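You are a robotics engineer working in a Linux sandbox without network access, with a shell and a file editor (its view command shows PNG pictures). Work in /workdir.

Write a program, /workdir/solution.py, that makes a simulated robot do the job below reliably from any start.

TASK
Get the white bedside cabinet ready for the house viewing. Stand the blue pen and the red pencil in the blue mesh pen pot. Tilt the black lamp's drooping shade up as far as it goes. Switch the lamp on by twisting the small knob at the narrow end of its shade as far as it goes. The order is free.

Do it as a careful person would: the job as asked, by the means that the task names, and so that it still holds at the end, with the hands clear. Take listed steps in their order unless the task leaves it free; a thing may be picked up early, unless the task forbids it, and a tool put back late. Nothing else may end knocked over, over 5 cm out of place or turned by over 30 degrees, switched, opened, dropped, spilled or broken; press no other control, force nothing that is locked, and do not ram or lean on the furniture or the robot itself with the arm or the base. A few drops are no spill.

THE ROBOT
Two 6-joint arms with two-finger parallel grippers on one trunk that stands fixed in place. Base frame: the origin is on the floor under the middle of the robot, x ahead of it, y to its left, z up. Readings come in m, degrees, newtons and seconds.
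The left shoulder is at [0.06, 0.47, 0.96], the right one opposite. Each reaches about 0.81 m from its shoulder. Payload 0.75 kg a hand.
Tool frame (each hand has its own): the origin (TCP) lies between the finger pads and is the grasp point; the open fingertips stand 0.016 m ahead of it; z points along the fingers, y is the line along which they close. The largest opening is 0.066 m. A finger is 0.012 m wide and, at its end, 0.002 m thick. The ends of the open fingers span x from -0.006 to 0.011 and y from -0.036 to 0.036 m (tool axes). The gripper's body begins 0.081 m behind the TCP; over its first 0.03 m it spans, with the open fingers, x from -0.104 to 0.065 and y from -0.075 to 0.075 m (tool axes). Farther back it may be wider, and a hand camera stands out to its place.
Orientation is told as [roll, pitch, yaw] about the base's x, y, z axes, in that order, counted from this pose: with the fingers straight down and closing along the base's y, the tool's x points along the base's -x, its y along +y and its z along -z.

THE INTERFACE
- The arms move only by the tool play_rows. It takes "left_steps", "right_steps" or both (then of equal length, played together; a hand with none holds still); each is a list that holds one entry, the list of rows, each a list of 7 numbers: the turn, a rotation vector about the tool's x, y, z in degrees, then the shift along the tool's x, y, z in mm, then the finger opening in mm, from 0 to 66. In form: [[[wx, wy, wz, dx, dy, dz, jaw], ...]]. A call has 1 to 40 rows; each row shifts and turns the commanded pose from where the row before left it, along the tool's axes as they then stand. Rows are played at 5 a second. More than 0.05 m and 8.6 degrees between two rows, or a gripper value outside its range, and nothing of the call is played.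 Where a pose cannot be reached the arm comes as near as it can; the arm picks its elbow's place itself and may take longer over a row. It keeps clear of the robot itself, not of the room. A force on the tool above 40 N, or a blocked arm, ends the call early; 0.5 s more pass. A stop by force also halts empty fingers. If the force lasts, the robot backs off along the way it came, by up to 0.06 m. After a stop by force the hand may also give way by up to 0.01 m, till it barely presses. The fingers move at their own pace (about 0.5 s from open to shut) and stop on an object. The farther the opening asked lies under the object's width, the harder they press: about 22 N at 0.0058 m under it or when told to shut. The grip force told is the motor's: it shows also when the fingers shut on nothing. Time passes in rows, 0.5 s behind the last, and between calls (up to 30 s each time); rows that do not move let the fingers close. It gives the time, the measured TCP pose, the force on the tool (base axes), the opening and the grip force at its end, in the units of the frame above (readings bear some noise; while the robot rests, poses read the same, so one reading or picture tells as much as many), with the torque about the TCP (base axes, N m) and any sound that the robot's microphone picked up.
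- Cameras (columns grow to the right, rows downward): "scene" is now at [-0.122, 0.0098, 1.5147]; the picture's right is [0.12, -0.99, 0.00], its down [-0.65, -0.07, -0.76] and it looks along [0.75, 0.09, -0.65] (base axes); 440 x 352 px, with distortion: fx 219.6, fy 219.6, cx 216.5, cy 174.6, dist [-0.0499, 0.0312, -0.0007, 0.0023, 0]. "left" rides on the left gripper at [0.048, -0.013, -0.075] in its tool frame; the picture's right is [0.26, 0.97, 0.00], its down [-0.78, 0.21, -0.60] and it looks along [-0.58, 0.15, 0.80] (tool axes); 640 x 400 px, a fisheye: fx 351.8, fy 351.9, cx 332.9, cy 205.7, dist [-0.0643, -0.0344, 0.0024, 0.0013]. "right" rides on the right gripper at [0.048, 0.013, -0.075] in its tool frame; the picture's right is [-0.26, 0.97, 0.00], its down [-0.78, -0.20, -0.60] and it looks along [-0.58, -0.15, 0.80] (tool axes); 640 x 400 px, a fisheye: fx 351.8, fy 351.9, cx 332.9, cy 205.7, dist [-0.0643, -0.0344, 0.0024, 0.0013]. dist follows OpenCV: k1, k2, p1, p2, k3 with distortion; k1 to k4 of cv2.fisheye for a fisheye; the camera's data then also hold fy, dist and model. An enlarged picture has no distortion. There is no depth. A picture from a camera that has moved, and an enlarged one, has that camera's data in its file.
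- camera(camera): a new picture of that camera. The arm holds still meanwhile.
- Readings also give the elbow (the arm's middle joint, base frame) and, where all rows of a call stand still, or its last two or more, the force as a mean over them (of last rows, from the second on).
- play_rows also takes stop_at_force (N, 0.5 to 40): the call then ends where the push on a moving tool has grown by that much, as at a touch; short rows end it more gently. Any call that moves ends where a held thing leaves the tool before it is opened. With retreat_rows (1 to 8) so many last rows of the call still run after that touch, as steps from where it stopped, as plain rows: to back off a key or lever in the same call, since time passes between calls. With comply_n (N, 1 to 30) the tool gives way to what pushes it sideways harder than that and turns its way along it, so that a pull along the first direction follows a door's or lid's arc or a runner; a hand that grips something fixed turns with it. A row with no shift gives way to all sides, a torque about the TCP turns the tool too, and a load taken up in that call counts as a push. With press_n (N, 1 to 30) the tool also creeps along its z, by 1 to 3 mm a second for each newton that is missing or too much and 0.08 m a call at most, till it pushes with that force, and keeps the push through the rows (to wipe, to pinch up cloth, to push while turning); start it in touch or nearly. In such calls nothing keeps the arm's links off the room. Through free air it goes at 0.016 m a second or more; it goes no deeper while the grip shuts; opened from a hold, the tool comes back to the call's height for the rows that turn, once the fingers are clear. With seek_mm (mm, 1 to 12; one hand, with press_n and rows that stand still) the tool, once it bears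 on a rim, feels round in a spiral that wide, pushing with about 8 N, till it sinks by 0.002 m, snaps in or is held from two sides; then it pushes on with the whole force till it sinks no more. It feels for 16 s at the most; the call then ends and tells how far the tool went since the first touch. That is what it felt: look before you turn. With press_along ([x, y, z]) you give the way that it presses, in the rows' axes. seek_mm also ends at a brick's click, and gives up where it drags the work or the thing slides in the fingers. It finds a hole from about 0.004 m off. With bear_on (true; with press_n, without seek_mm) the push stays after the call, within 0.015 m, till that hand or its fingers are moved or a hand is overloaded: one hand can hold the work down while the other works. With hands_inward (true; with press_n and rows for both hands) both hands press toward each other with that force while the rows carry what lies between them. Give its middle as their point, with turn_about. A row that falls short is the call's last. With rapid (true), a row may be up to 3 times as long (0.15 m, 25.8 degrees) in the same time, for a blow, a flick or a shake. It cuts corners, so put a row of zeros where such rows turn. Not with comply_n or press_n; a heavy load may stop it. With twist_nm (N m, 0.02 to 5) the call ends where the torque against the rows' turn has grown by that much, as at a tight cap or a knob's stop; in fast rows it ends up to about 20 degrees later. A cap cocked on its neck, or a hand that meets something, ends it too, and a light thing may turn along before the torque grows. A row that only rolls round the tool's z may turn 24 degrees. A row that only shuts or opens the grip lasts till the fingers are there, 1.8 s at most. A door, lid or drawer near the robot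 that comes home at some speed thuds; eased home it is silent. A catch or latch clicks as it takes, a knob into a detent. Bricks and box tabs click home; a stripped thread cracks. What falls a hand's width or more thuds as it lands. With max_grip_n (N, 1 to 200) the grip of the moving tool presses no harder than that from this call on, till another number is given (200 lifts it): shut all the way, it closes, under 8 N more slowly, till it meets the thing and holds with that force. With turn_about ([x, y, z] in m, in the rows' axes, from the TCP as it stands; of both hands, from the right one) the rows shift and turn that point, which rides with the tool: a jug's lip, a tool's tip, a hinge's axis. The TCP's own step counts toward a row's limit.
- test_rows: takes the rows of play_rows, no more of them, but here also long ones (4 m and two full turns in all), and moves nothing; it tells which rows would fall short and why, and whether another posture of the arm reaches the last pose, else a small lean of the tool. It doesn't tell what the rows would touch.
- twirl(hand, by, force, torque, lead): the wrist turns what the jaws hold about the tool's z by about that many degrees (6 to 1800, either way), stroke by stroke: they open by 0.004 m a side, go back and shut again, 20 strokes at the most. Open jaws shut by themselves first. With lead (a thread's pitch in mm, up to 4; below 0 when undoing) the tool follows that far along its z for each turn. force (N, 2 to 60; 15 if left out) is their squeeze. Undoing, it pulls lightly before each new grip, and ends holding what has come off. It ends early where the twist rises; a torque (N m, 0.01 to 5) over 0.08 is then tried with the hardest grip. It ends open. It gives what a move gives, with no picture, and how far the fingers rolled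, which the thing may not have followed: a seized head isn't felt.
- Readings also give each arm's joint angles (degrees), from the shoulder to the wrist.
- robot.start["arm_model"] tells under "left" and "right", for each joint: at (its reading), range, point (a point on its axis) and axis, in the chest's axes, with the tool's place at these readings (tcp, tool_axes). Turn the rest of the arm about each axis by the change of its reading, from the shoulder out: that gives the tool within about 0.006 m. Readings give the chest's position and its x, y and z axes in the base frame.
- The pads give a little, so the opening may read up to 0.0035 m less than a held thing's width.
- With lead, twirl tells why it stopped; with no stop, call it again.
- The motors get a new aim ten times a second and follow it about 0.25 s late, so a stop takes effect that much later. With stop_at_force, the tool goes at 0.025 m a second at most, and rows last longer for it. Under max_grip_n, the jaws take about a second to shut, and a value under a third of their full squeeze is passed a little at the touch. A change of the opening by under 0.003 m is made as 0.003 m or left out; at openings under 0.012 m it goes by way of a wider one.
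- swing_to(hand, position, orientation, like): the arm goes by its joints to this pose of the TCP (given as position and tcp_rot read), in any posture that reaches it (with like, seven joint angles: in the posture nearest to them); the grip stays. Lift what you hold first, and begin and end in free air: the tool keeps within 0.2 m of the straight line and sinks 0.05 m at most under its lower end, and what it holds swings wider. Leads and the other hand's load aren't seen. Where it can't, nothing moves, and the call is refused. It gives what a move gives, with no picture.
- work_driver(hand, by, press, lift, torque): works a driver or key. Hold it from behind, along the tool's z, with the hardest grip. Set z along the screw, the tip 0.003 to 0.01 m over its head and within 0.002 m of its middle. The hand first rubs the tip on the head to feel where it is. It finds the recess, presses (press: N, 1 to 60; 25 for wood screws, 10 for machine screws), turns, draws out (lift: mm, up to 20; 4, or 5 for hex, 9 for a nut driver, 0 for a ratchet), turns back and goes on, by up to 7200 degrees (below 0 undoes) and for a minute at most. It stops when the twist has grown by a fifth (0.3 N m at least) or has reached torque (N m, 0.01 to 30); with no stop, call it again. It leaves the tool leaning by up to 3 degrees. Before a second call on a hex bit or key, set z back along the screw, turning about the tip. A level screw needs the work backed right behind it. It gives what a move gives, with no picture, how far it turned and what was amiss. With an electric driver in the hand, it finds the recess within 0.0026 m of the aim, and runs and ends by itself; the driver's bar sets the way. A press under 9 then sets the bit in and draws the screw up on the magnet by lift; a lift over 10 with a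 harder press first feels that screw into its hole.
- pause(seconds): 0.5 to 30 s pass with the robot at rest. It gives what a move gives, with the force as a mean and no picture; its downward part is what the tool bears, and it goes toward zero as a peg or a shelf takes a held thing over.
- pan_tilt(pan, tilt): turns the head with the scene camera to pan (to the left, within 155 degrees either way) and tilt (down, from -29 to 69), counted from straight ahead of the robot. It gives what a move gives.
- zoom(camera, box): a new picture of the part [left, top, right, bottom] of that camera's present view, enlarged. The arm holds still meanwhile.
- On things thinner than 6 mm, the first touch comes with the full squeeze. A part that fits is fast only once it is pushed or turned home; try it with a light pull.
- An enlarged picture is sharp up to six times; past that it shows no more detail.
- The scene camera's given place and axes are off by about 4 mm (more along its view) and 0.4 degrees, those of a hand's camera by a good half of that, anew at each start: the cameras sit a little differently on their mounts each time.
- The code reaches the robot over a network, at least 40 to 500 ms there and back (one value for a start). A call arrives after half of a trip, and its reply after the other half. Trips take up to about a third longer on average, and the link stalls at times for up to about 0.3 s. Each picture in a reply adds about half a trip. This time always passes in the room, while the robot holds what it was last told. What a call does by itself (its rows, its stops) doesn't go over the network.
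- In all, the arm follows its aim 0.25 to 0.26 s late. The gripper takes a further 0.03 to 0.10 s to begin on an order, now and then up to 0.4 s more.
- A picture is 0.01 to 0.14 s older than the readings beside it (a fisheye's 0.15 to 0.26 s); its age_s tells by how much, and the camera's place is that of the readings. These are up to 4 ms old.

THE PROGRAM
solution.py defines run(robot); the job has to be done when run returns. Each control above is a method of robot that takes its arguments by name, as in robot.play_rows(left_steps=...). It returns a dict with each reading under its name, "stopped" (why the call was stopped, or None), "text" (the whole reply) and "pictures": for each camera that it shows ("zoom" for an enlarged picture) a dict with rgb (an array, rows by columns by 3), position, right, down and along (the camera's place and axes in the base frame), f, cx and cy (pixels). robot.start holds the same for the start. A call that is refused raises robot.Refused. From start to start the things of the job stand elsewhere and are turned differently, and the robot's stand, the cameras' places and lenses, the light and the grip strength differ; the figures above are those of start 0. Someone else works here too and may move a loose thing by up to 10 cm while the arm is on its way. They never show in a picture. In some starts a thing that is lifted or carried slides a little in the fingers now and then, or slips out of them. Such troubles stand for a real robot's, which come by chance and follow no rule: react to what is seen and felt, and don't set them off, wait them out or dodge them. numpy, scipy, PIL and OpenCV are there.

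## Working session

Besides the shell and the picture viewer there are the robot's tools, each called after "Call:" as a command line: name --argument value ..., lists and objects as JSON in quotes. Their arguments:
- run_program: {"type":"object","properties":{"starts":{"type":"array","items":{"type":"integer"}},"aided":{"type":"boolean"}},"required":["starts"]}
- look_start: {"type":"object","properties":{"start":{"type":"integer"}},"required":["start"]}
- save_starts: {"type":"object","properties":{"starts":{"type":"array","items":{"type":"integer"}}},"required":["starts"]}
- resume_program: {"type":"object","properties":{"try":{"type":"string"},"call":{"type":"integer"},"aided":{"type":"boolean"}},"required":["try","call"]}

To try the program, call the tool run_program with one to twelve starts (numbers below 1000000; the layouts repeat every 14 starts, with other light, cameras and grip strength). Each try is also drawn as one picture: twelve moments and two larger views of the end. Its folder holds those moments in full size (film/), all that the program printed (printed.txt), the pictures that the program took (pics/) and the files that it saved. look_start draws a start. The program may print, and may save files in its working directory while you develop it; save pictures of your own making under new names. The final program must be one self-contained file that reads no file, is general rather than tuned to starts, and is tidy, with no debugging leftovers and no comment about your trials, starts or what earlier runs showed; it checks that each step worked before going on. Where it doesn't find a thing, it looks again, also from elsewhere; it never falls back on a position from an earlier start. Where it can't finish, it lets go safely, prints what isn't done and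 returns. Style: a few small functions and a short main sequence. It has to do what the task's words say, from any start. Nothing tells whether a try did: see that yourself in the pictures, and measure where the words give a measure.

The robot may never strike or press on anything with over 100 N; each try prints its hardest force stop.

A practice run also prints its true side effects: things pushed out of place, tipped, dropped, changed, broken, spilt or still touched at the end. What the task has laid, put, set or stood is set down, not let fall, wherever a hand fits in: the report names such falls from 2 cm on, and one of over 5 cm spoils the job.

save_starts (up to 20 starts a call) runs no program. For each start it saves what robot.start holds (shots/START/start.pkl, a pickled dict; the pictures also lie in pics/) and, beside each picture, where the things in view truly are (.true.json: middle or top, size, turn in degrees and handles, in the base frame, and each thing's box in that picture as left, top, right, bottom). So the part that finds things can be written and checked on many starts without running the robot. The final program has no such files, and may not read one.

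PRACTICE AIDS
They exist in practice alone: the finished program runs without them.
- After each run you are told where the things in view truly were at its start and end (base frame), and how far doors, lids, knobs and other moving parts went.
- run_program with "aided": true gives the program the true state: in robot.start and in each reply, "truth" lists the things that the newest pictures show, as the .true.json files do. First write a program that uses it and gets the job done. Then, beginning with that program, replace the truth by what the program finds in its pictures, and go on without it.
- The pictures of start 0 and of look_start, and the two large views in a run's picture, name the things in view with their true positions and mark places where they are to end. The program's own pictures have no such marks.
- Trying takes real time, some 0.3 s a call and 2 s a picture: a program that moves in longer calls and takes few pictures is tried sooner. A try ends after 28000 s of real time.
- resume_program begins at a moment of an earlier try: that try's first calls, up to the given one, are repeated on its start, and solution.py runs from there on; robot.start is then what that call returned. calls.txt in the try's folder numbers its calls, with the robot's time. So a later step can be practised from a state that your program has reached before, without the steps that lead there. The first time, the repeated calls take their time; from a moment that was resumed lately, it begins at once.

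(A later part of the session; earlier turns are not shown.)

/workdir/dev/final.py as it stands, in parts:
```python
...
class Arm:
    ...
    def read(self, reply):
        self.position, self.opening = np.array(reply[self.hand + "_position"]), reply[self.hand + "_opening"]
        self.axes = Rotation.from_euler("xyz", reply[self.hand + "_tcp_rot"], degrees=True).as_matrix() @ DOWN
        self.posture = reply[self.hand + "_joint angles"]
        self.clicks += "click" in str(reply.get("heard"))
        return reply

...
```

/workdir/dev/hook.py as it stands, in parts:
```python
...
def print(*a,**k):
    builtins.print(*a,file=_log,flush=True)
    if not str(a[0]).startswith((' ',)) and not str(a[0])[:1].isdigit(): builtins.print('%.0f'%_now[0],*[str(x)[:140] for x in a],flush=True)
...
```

Call:
run_program --starts '[90024,90025,90026,90027,90028,90029,90030,90031,90032,90033,90034,90035]'

```text
start 90024: the program ran to its end; ended at 574 s after 379 calls; force stops 0; side effects: none; picture: runs/045_start90024/film.png
truly, at the start (base frame, m): pen middle [0.316, 0.212, 0.725], turned -139.0 degrees; pen pot middle [0.544, 0.207, 0.769], turned -84.0 degrees; pencil middle [0.354, 0.067, 0.724], turned 19.0 degrees; lamp shade middle [0.447, -0.001, 0.986], turned to -28.0 degrees (shut -30.0, open 35.0); lamp switch middle [0.454, -0.053, 1.063], turned to -0.0 degrees (shut 0.0, open 90.0); desk lamp middle [0.46, -0.095, 0.871], turned -82.0 degrees
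truly, at the end (base frame, m): pen middle [0.553, 0.189, 0.791], turned -48.0 degrees; pen pot middle [0.542, 0.208, 0.769], turned -84.0 degrees; pencil middle [0.559, 0.2, 0.796], turned 123.0 degrees; lamp shade middle [0.467, 0.0, 1.047], turned to 34.5 degrees (shut -30.0, open 35.0)
truly, parts that move: lamp shade turns from -30 (shut) to 35 (open) degrees: -28 at the start, -28.3 to 35 on the way, 34.5 at the end; lamp switch turns from 0 (shut) to 90 (open) degrees: -0 at the start, -0 to 90 on the way, 90 at the end; cabinet left door turns from 0 (shut) to 105 (open) degrees: 0 at the start, 0 to 0 on the way, 0 at the end; tide pools book cover turns from 0 (shut) to 180 (open) degrees: -0 at the start, -0 to -0 on the way, -0 at the end; cabinet right door turns from 0 (shut) to 105 (open) degrees: 0 at the start, 0 to 0 on the way, 0 at the end
standing the pen in the pot: the left hand does not see the pen where it was
All done.

start 90025: the program ran to its end; ended at 420 s after 284 calls; force stops 0; side effects: none; picture: runs/045_start90025/film.png
truly, at the start (base frame, m): pen middle [0.34, 0.121, 0.725], turned 119.0 degrees; pen pot middle [0.408, 0.267, 0.769], turned 179.0 degrees; pencil middle [0.557, 0.085, 0.724], turned 108.0 degrees; lamp shade middle [0.447, -0.001, 0.986], turned to -28.0 degrees (shut -30.0, open 35.0); lamp switch middle [0.454, -0.053, 1.063], turned to -0.0 degrees (shut 0.0, open 90.0); desk lamp middle [0.46, -0.095, 0.871], turned -82.0 degrees
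truly, at the end (base frame, m): pen middle [0.4, 0.259, 0.783], turned -76.0 degrees; pen pot middle [0.408, 0.267, 0.769], turned 180.0 degrees; pencil middle [0.418, 0.251, 0.797], turned -92.0 degrees; lamp shade middle [0.467, 0.001, 1.047], turned to 35.0 degrees (shut -30.0, open 35.0)
truly, parts that move: lamp shade turns from -30 (shut) to 35 (open) degrees: -28 at the start, -28.3 to 35 on the way, 35 at the end; lamp switch turns from 0 (shut) to 90 (open) degrees: -0 at the start, -0 to 90 on the way, 90 at the end; tide pools book cover turns from 0 (shut) to 180 (open) degrees: -0 at the start, -0 to -0 on the way, -0 at the end; cabinet left door turns from 0 (shut) to 105 (open) degrees: 0 at the start, 0 to 0 on the way, 0 at the end; cabinet right door turns from 0 (shut) to 105 (open) degrees: 0 at the start, 0 to 0 on the way, 0 at the end
All done.

start 90026: the program ran to its end; ended at 441 s after 292 calls; force stops 0; side effects: none; picture: runs/045_start90026/film.png
truly, at the start (base frame, m): pen middle [0.332, 0.113, 0.725], turned -26.0 degrees; pen pot middle [0.374, 0.268, 0.769], turned 60.0 degrees; pencil middle [0.506, 0.122, 0.724], turned -3.0 degrees; lamp shade middle [0.447, -0.001, 0.986], turned to -28.0 degrees (shut -30.0, open 35.0); lamp switch middle [0.454, -0.053, 1.063], turned to -0.0 degrees (shut 0.0, open 90.0); desk lamp middle [0.46, -0.095, 0.871], turned -82.0 degrees
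truly, at the end (base frame, m): pen middle [0.374, 0.262, 0.782], turned 115.0 degrees; pen pot middle [0.374, 0.268, 0.769], turned 60.0 degrees; pencil middle [0.391, 0.256, 0.798], turned 101.0 degrees; lamp shade middle [0.463, 0.002, 1.047], turned to 35.0 degrees (shut -30.0, open 35.0); lamp switch middle [0.467, -0.09, 1.035], turned to 90.0 degrees (shut 0.0, open 90.0)
truly, parts that move: lamp shade turns from -30 (shut) to 35 (open) degrees: -28 at the start, -28.3 to 35 on the way, 35 at the end; lamp switch turns from 0 (shut) to 90 (open) degrees: -0 at the start, -0 to 90 on the way, 90 at the end; tide pools book cover turns from 0 (shut) to 180 (open) degrees: -0 at the start, -0 to -0 on the way, -0 at the end; cabinet left door turns from 0 (shut) to 105 (open) degrees: 0 at the start, 0 to 0 on the way, 0 at the end; cabinet right door turns from 0 (shut) to 105 (open) degrees: 0 at the start, 0 to 0 on the way, 0 at the end
All done.

start 90027: the program ran to its end; ended at 537 s after 331 calls; force stops 0; side effects: none; picture: runs/045_start90027/film.png
truly, at the start (base frame, m): pen middle [0.36, 0.333, 0.725], turned 63.0 degrees; pen pot middle [0.489, 0.134, 0.769], turned 17.0 degrees; pencil middle [0.363, 0.165, 0.724], turned -100.0 degrees; lamp shade middle [0.447, 0.049, 0.986], turned to -28.0 degrees (shut -30.0, open 35.0); chest-side window middle [0.666, -0.695, 1.165], slid to -0.0 (shut 0.0, open 0.5)
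truly, at the end (base frame, m): pen middle [0.482, 0.127, 0.783], turned -88.0 degrees; pen pot middle [0.488, 0.134, 0.769], turned 18.0 degrees; pencil middle [0.495, 0.12, 0.795], turned 96.0 degrees; lamp shade middle [0.464, 0.052, 1.047], turned to 34.3 degrees (shut -30.0, open 35.0)
truly, parts that move: lamp shade turns from -30 (shut) to 35 (open) degrees: -28 at the start, -28.3 to 35 on the way, 34.3 at the end; chest-side window slides from 0 (shut) to 500 (open) mm: -0 at the start, -0 to -0 on the way, -0 at the end; lamp switch turns from 0 (shut) to 90 (open) degrees: -0 at the start, -0 to 90 on the way, 90 at the end; cabinet left door turns from 0 (shut) to 105 (open) degrees: 0 at the start, 0 to 0 on the way, 0 at the end; tide pools book cover turns from 0 (shut) to 180 (open) degrees: -0 at the start, -0 to -0 on the way, -0 at the end; cabinet right door turns from 0 (shut) to 105 (open) degrees: 0 at the start, 0 to 0 on the way, 0 at the end
standing the pen in the pot: the left hand does not see the pen where it was
All done.

start 90028: the program ran to its end; ended at 473 s after 340 calls; force stops 0; side effects: none; picture: runs/045_start90028/film.png
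truly, at the start (base frame, m): pen middle [0.403, 0.232, 0.725], turned -26.0 degrees; pen pot middle [0.536, 0.256, 0.769], turned -15.0 degrees; pencil middle [0.582, 0.065, 0.724], turned 157.0 degrees; lamp shade middle [0.497, -0.001, 0.986], turned to -28.0 degrees (shut -30.0, open 35.0); lamp switch middle [0.504, -0.053, 1.063], turned to -0.0 degrees (shut 0.0, open 90.0)
truly, at the end (base frame, m): pen middle [0.537, 0.249, 0.782], turned -73.0 degrees; pen pot middle [0.536, 0.256, 0.769], turned -15.0 degrees; pencil middle [0.553, 0.239, 0.8], turned -97.0 degrees; lamp shade middle [0.51, 0.005, 1.047], turned to 34.7 degrees (shut -30.0, open 35.0)
truly, parts that move: lamp shade turns from -30 (shut) to 35 (open) degrees: -28 at the start, -28.3 to 35 on the way, 34.7 at the end; lamp switch turns from 0 (shut) to 90 (open) degrees: -0 at the start, -0 to 90 on the way, 90 at the end; tide pools book cover turns from 0 (shut) to 180 (open) degrees: -0 at the start, -0 to -0 on the way, -0 at the end; cabinet left door turns from 0 (shut) to 105 (open) degrees: 0 at the start, 0 to 0 on the way, 0 at the end; cabinet right door turns from 0 (shut) to 105 (open) degrees: 0 at the start, 0 to 0 on the way, 0 at the end
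standing the pen in the pot: stopped in row 8 (left hand): the held thing left the tool; the commanded pose is now the measured one
All done.

start 90029: the program ran to its end; ended at 439 s after 305 calls; force stops 0; side effects: none; picture: runs/045_start90029/film.png
truly, at the start (base frame, m): pen middle [0.479, 0.152, 0.725], turned -19.0 degrees; pen pot middle [0.349, 0.292, 0.769], turned 41.0 degrees; pencil middle [0.334, 0.059, 0.724], turned 75.0 degrees; lamp shade middle [0.447, -0.001, 0.986], turned to -28.0 degrees (shut -30.0, open 35.0); lamp switch middle [0.454, -0.053, 1.063], turned to -0.0 degrees (shut 0.0, open 90.0); desk lamp middle [0.46, -0.095, 0.871], turned -82.0 degrees
truly, at the end (base frame, m): pen middle [0.346, 0.286, 0.782], turned 108.0 degrees; pen pot middle [0.346, 0.293, 0.769], turned 42.0 degrees; pencil middle [0.361, 0.279, 0.798], turned -82.0 degrees; lamp shade middle [0.461, 0.003, 1.047], turned to 34.6 degrees (shut -30.0, open 35.0)
truly, parts that move: lamp shade turns from -30 (shut) to 35 (open) degrees: -28 at the start, -28.3 to 35 on the way, 34.6 at the end; lamp switch turns from 0 (shut) to 90 (open) degrees: -0 at the start, -0 to 90 on the way, 90 at the end; tide pools book cover turns from 0 (shut) to 180 (open) degrees: -0 at the start, -0 to -0 on the way, -0 at the end; cabinet left door turns from 0 (shut) to 105 (open) degrees: 0 at the start, 0 to 0 on the way, 0 at the end; cabinet right door turns from 0 (shut) to 105 (open) degrees: 0 at the start, 0 to 0 on the way, 0 at the end
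All done.

start 90030: the program ran to its end; ended at 492 s after 301 calls; force stops 0; side effects: none; picture: runs/045_start90030/film.png
truly, at the start (base frame, m): pen middle [0.388, 0.162, 0.725], turned 79.0 degrees; pen pot middle [0.495, 0.147, 0.769], turned 153.0 degrees; pencil middle [0.303, 0.04, 0.724], turned 103.0 degrees; lamp shade middle [0.447, -0.001, 0.986], turned to -28.0 degrees (shut -30.0, open 35.0); lamp switch middle [0.454, -0.053, 1.063], turned to -0.0 degrees (shut 0.0, open 90.0); desk lamp middle [0.46, -0.095, 0.871], turned -82.0 degrees
truly, at the end (base frame, m): pen middle [0.499, 0.142, 0.782], turned 112.0 degrees; pen pot middle [0.495, 0.147, 0.769], turned 153.0 degrees; pencil middle [0.513, 0.135, 0.798], turned -73.0 degrees; lamp shade middle [0.474, 0.0, 1.047], turned to 34.9 degrees (shut -30.0, open 35.0)
truly, parts that move: lamp shade turns from -30 (shut) to 35 (open) degrees: -28 at the start, -28.3 to 35 on the way, 34.9 at the end; lamp switch turns from 0 (shut) to 90 (open) degrees: -0 at the start, -0 to 90 on the way, 90 at the end; tide pools book cover turns from 0 (shut) to 180 (open) degrees: -0 at the start, -0 to -0 on the way, -0 at the end; cabinet left door turns from 0 (shut) to 105 (open) degrees: 0 at the start, 0 to 0 on the way, 0 at the end; cabinet right door turns from 0 (shut) to 105 (open) degrees: 0 at the start, 0 to 0 on the way, 0 at the end
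All done.

start 90031: the program ran to its end; ended at 559 s after 334 calls; force stops 0; side effects: none; picture: runs/045_start90031/film.png
truly, at the start (base frame, m): pen middle [0.309, 0.067, 0.725], turned 94.0 degrees; pen pot middle [0.396, 0.275, 0.769], turned 31.0 degrees; pencil middle [0.467, 0.096, 0.724], turned -66.0 degrees; lamp shade middle [0.447, -0.001, 0.986], turned to -28.0 degrees (shut -30.0, open 35.0); lamp switch middle [0.454, -0.053, 1.063], turned to -0.0 degrees (shut 0.0, open 90.0); desk lamp middle [0.46, -0.095, 0.871], turned -82.0 degrees
truly, at the end (base frame, m): pen middle [0.397, 0.27, 0.782], turned 112.0 degrees; pen pot middle [0.394, 0.275, 0.769], turned 31.0 degrees; pencil middle [0.409, 0.265, 0.796], turned 111.0 degrees; lamp shade middle [0.465, 0.002, 1.047], turned to 34.6 degrees (shut -30.0, open 35.0); lamp switch middle [0.467, -0.091, 1.036], turned to 90.0 degrees (shut 0.0, open 90.0)
truly, parts that move: lamp shade turns from -30 (shut) to 35 (open) degrees: -28 at the start, -28.3 to 35 on the way, 34.6 at the end; lamp switch turns from 0 (shut) to 90 (open) degrees: -0 at the start, -0 to 90 on the way, 90 at the end; cabinet left door turns from 0 (shut) to 105 (open) degrees: 0 at the start, 0 to 0 on the way, 0 at the end; tide pools book cover turns from 0 (shut) to 180 (open) degrees: -0 at the start, -0 to -0 on the way, -0 at the end; cabinet right door turns from 0 (shut) to 105 (open) degrees: 0 at the start, 0 to 0 on the way, 0 at the end
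standing the pen in the pot: the left hand does not see the pen where it was
All done.

start 90032: the program ran to its end; ended at 469 s after 342 calls; force stops 0; side effects: none; picture: runs/045_start90032/film.png
truly, at the start (base frame, m): pen middle [0.389, 0.158, 0.725], turned 89.0 degrees; pen pot middle [0.562, 0.271, 0.769], turned -159.0 degrees; pencil middle [0.335, 0.039, 0.724], turned 161.0 degrees; lamp shade middle [0.447, -0.001, 0.986], turned to -28.0 degrees (shut -30.0, open 35.0); lamp switch middle [0.454, -0.053, 1.063], turned to -0.0 degrees (shut 0.0, open 90.0); desk lamp middle [0.46, -0.095, 0.871], turned -82.0 degrees
truly, at the end (base frame, m): pen middle [0.574, 0.256, 0.791], turned -31.0 degrees; pen pot middle [0.559, 0.271, 0.769], turned -159.0 degrees; pencil middle [0.574, 0.265, 0.796], turned -23.0 degrees; lamp shade middle [0.463, 0.003, 1.047], turned to 34.9 degrees (shut -30.0, open 35.0)
truly, parts that move: lamp shade turns from -30 (shut) to 35 (open) degrees: -28 at the start, -28.3 to 35 on the way, 34.9 at the end; lamp switch turns from 0 (shut) to 90 (open) degrees: -0 at the start, -0 to 90 on the way, 90 at the end; cabinet left door turns from 0 (shut) to 105 (open) degrees: 0 at the start, 0 to 0 on the way, 0 at the end; tide pools book cover turns from 0 (shut) to 180 (open) degrees: -0 at the start, -0 to -0 on the way, -0 at the end; cabinet right door turns from 0 (shut) to 105 (open) degrees: 0 at the start, 0 to 0 on the way, 0 at the end
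standing the pencil in the pot: the left hand does not see the pencil where it was
All done.

start 90033: the program ran to its end; ended at 413 s after 294 calls; force stops 0; side effects: none; picture: runs/045_start90033/film.png
truly, at the start (base frame, m): pen middle [0.421, 0.257, 0.725], turned -130.0 degrees; pen pot middle [0.547, 0.213, 0.769], turned 128.0 degrees; pencil middle [0.333, 0.079, 0.724], turned 23.0 degrees; lamp shade middle [0.447, -0.001, 0.986], turned to -28.0 degrees (shut -30.0, open 35.0); lamp switch middle [0.454, -0.053, 1.063], turned to -0.0 degrees (shut 0.0, open 90.0); desk lamp middle [0.46, -0.095, 0.871], turned -82.0 degrees
truly, at the end (base frame, m): pen middle [0.55, 0.193, 0.79], turned -60.0 degrees; pen pot middle [0.546, 0.213, 0.769], turned 128.0 degrees; pencil middle [0.558, 0.201, 0.796], turned -60.0 degrees; lamp shade middle [0.463, 0.002, 1.046], turned to 34.3 degrees (shut -30.0, open 35.0)
truly, parts that move: lamp shade turns from -30 (shut) to 35 (open) degrees: -28 at the start, -28.3 to 35 on the way, 34.3 at the end; lamp switch turns from 0 (shut) to 90 (open) degrees: -0 at the start, -0 to 90 on the way, 90 at the end; cabinet left door turns from 0 (shut) to 105 (open) degrees: 0 at the start, 0 to 0 on the way, 0 at the end; tide pools book cover turns from 0 (shut) to 180 (open) degrees: -0 at the start, -0 to -0 on the way, -0 at the end; cabinet right door turns from 0 (shut) to 105 (open) degrees: 0 at the start, 0 to 0 on the way, 0 at the end
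All done.

start 90034: the program ran to its end; ended at 457 s after 295 calls; force stops 0; side effects: none; picture: runs/045_start90034/film.png
truly, at the start (base frame, m): pen middle [0.35, 0.306, 0.725], turned -23.0 degrees; pen pot middle [0.538, 0.269, 0.769], turned 44.0 degrees; pencil middle [0.438, 0.101, 0.724], turned -16.0 degrees; lamp shade middle [0.447, -0.001, 0.986], turned to -28.0 degrees (shut -30.0, open 35.0); lamp switch middle [0.454, -0.053, 1.063], turned to -0.0 degrees (shut 0.0, open 90.0); desk lamp middle [0.46, -0.095, 0.871], turned -82.0 degrees
truly, at the end (base frame, m): pen middle [0.54, 0.265, 0.782], turned 130.0 degrees; pen pot middle [0.537, 0.269, 0.769], turned 44.0 degrees; pencil middle [0.556, 0.264, 0.796], turned 125.0 degrees; lamp shade middle [0.461, 0.001, 1.047], turned to 34.4 degrees (shut -30.0, open 35.0)
truly, parts that move: lamp shade turns from -30 (shut) to 35 (open) degrees: -28 at the start, -28.3 to 35 on the way, 34.4 at the end; lamp switch turns from 0 (shut) to 90 (open) degrees: -0 at the start, -0 to 90 on the way, 90 at the end; cabinet left door turns from 0 (shut) to 105 (open) degrees: 0 at the start, 0 to 0 on the way, 0 at the end; tide pools book cover turns from 0 (shut) to 180 (open) degrees: -0 at the start, -0 to -0 on the way, -0 at the end; cabinet right door turns from 0 (shut) to 105 (open) degrees: 0 at the start, 0 to 0 on the way, 0 at the end
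All done.

start 90035: the program ran to its end; ended at 446 s after 278 calls; force stops 0; side effects: none; picture: runs/045_start90035/film.png
truly, at the start (base frame, m): pen middle [0.48, 0.162, 0.725], turned 139.0 degrees; pen pot middle [0.432, 0.329, 0.769], turned -108.0 degrees; pencil middle [0.344, 0.049, 0.724], turned -92.0 degrees; lamp shade middle [0.447, 0.049, 0.986], turned to -28.0 degrees (shut -30.0, open 35.0); lamp switch middle [0.454, -0.003, 1.063], turned to -0.0 degrees (shut 0.0, open 90.0); desk lamp middle [0.46, -0.045, 0.871], turned -82.0 degrees
truly, at the end (base frame, m): pen middle [0.441, 0.327, 0.784], turned -60.0 degrees; pen pot middle [0.432, 0.329, 0.769], turned -108.0 degrees; pencil middle [0.428, 0.309, 0.799], turned 80.0 degrees; lamp shade middle [0.465, 0.054, 1.047], turned to 34.7 degrees (shut -30.0, open 35.0)
truly, parts that move: lamp shade turns from -30 (shut) to 35 (open) degrees: -28 at the start, -28.3 to 35 on the way, 34.7 at the end; lamp switch turns from 0 (shut) to 90 (open) degrees: -0 at the start, -0 to 90 on the way, 90 at the end; tide pools book cover turns from 0 (shut) to 180 (open) degrees: -0 at the start, -0 to -0 on the way, -0 at the end; cabinet left door turns from 0 (shut) to 105 (open) degrees: 0 at the start, 0 to 0 on the way, 0 at the end; cabinet right door turns from 0 (shut) to 105 (open) degrees: 0 at the start, 0 to 0 on the way, 0 at the end
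All done.
```

```bash
cd /workdir; md5sum solution.py dev/final.py; wc -l solution.py; grep -n -i -E "open\(|pickle|truth|imwrite|trial|debug|start [0-9]|sleep" solution.py; grep -n "print(" solution.py; awk 'length>120' solution.py; python - <<'E'
import ast,re
s=open('/workdir/solution.py').read(); t=ast.parse(s)
names={n.name for n in ast.walk(t) if isinstance(n,(ast.FunctionDef,ast.ClassDef))}|{n.id for n in ast.walk(t) if isinstance(n,ast.Name) and n.id.isupper()}
print('unused:',[n for n in names if len(re.findall(r'\b%s\b'%n,s))<2])
E
```

```text
10f8af5f736c5b1566b5da1e3a63cb02  solution.py
10f8af5f736c5b1566b5da1e3a63cb02  dev/final.py
955 solution.py
938:            print(f"{name}: {trouble}")
955:    print("Not done: " + ", ".join(undone) if undone else "All done.")
unused: ['run']
```

```bash
cd /workdir && md5sum solution.py dev/final.py && wc -l solution.py && python3 -c "import ast;ast.parse(open('solution.py').read());print('parses')" && grep -nE "open\(|truth|pickle|imwrite|\.save\(" solution.py; grep -n "^def run" solution.py
```

```text
10f8af5f736c5b1566b5da1e3a63cb02  solution.py
10f8af5f736c5b1566b5da1e3a63cb02  dev/final.py
955 solution.py
parses
944:def run(robot):
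```

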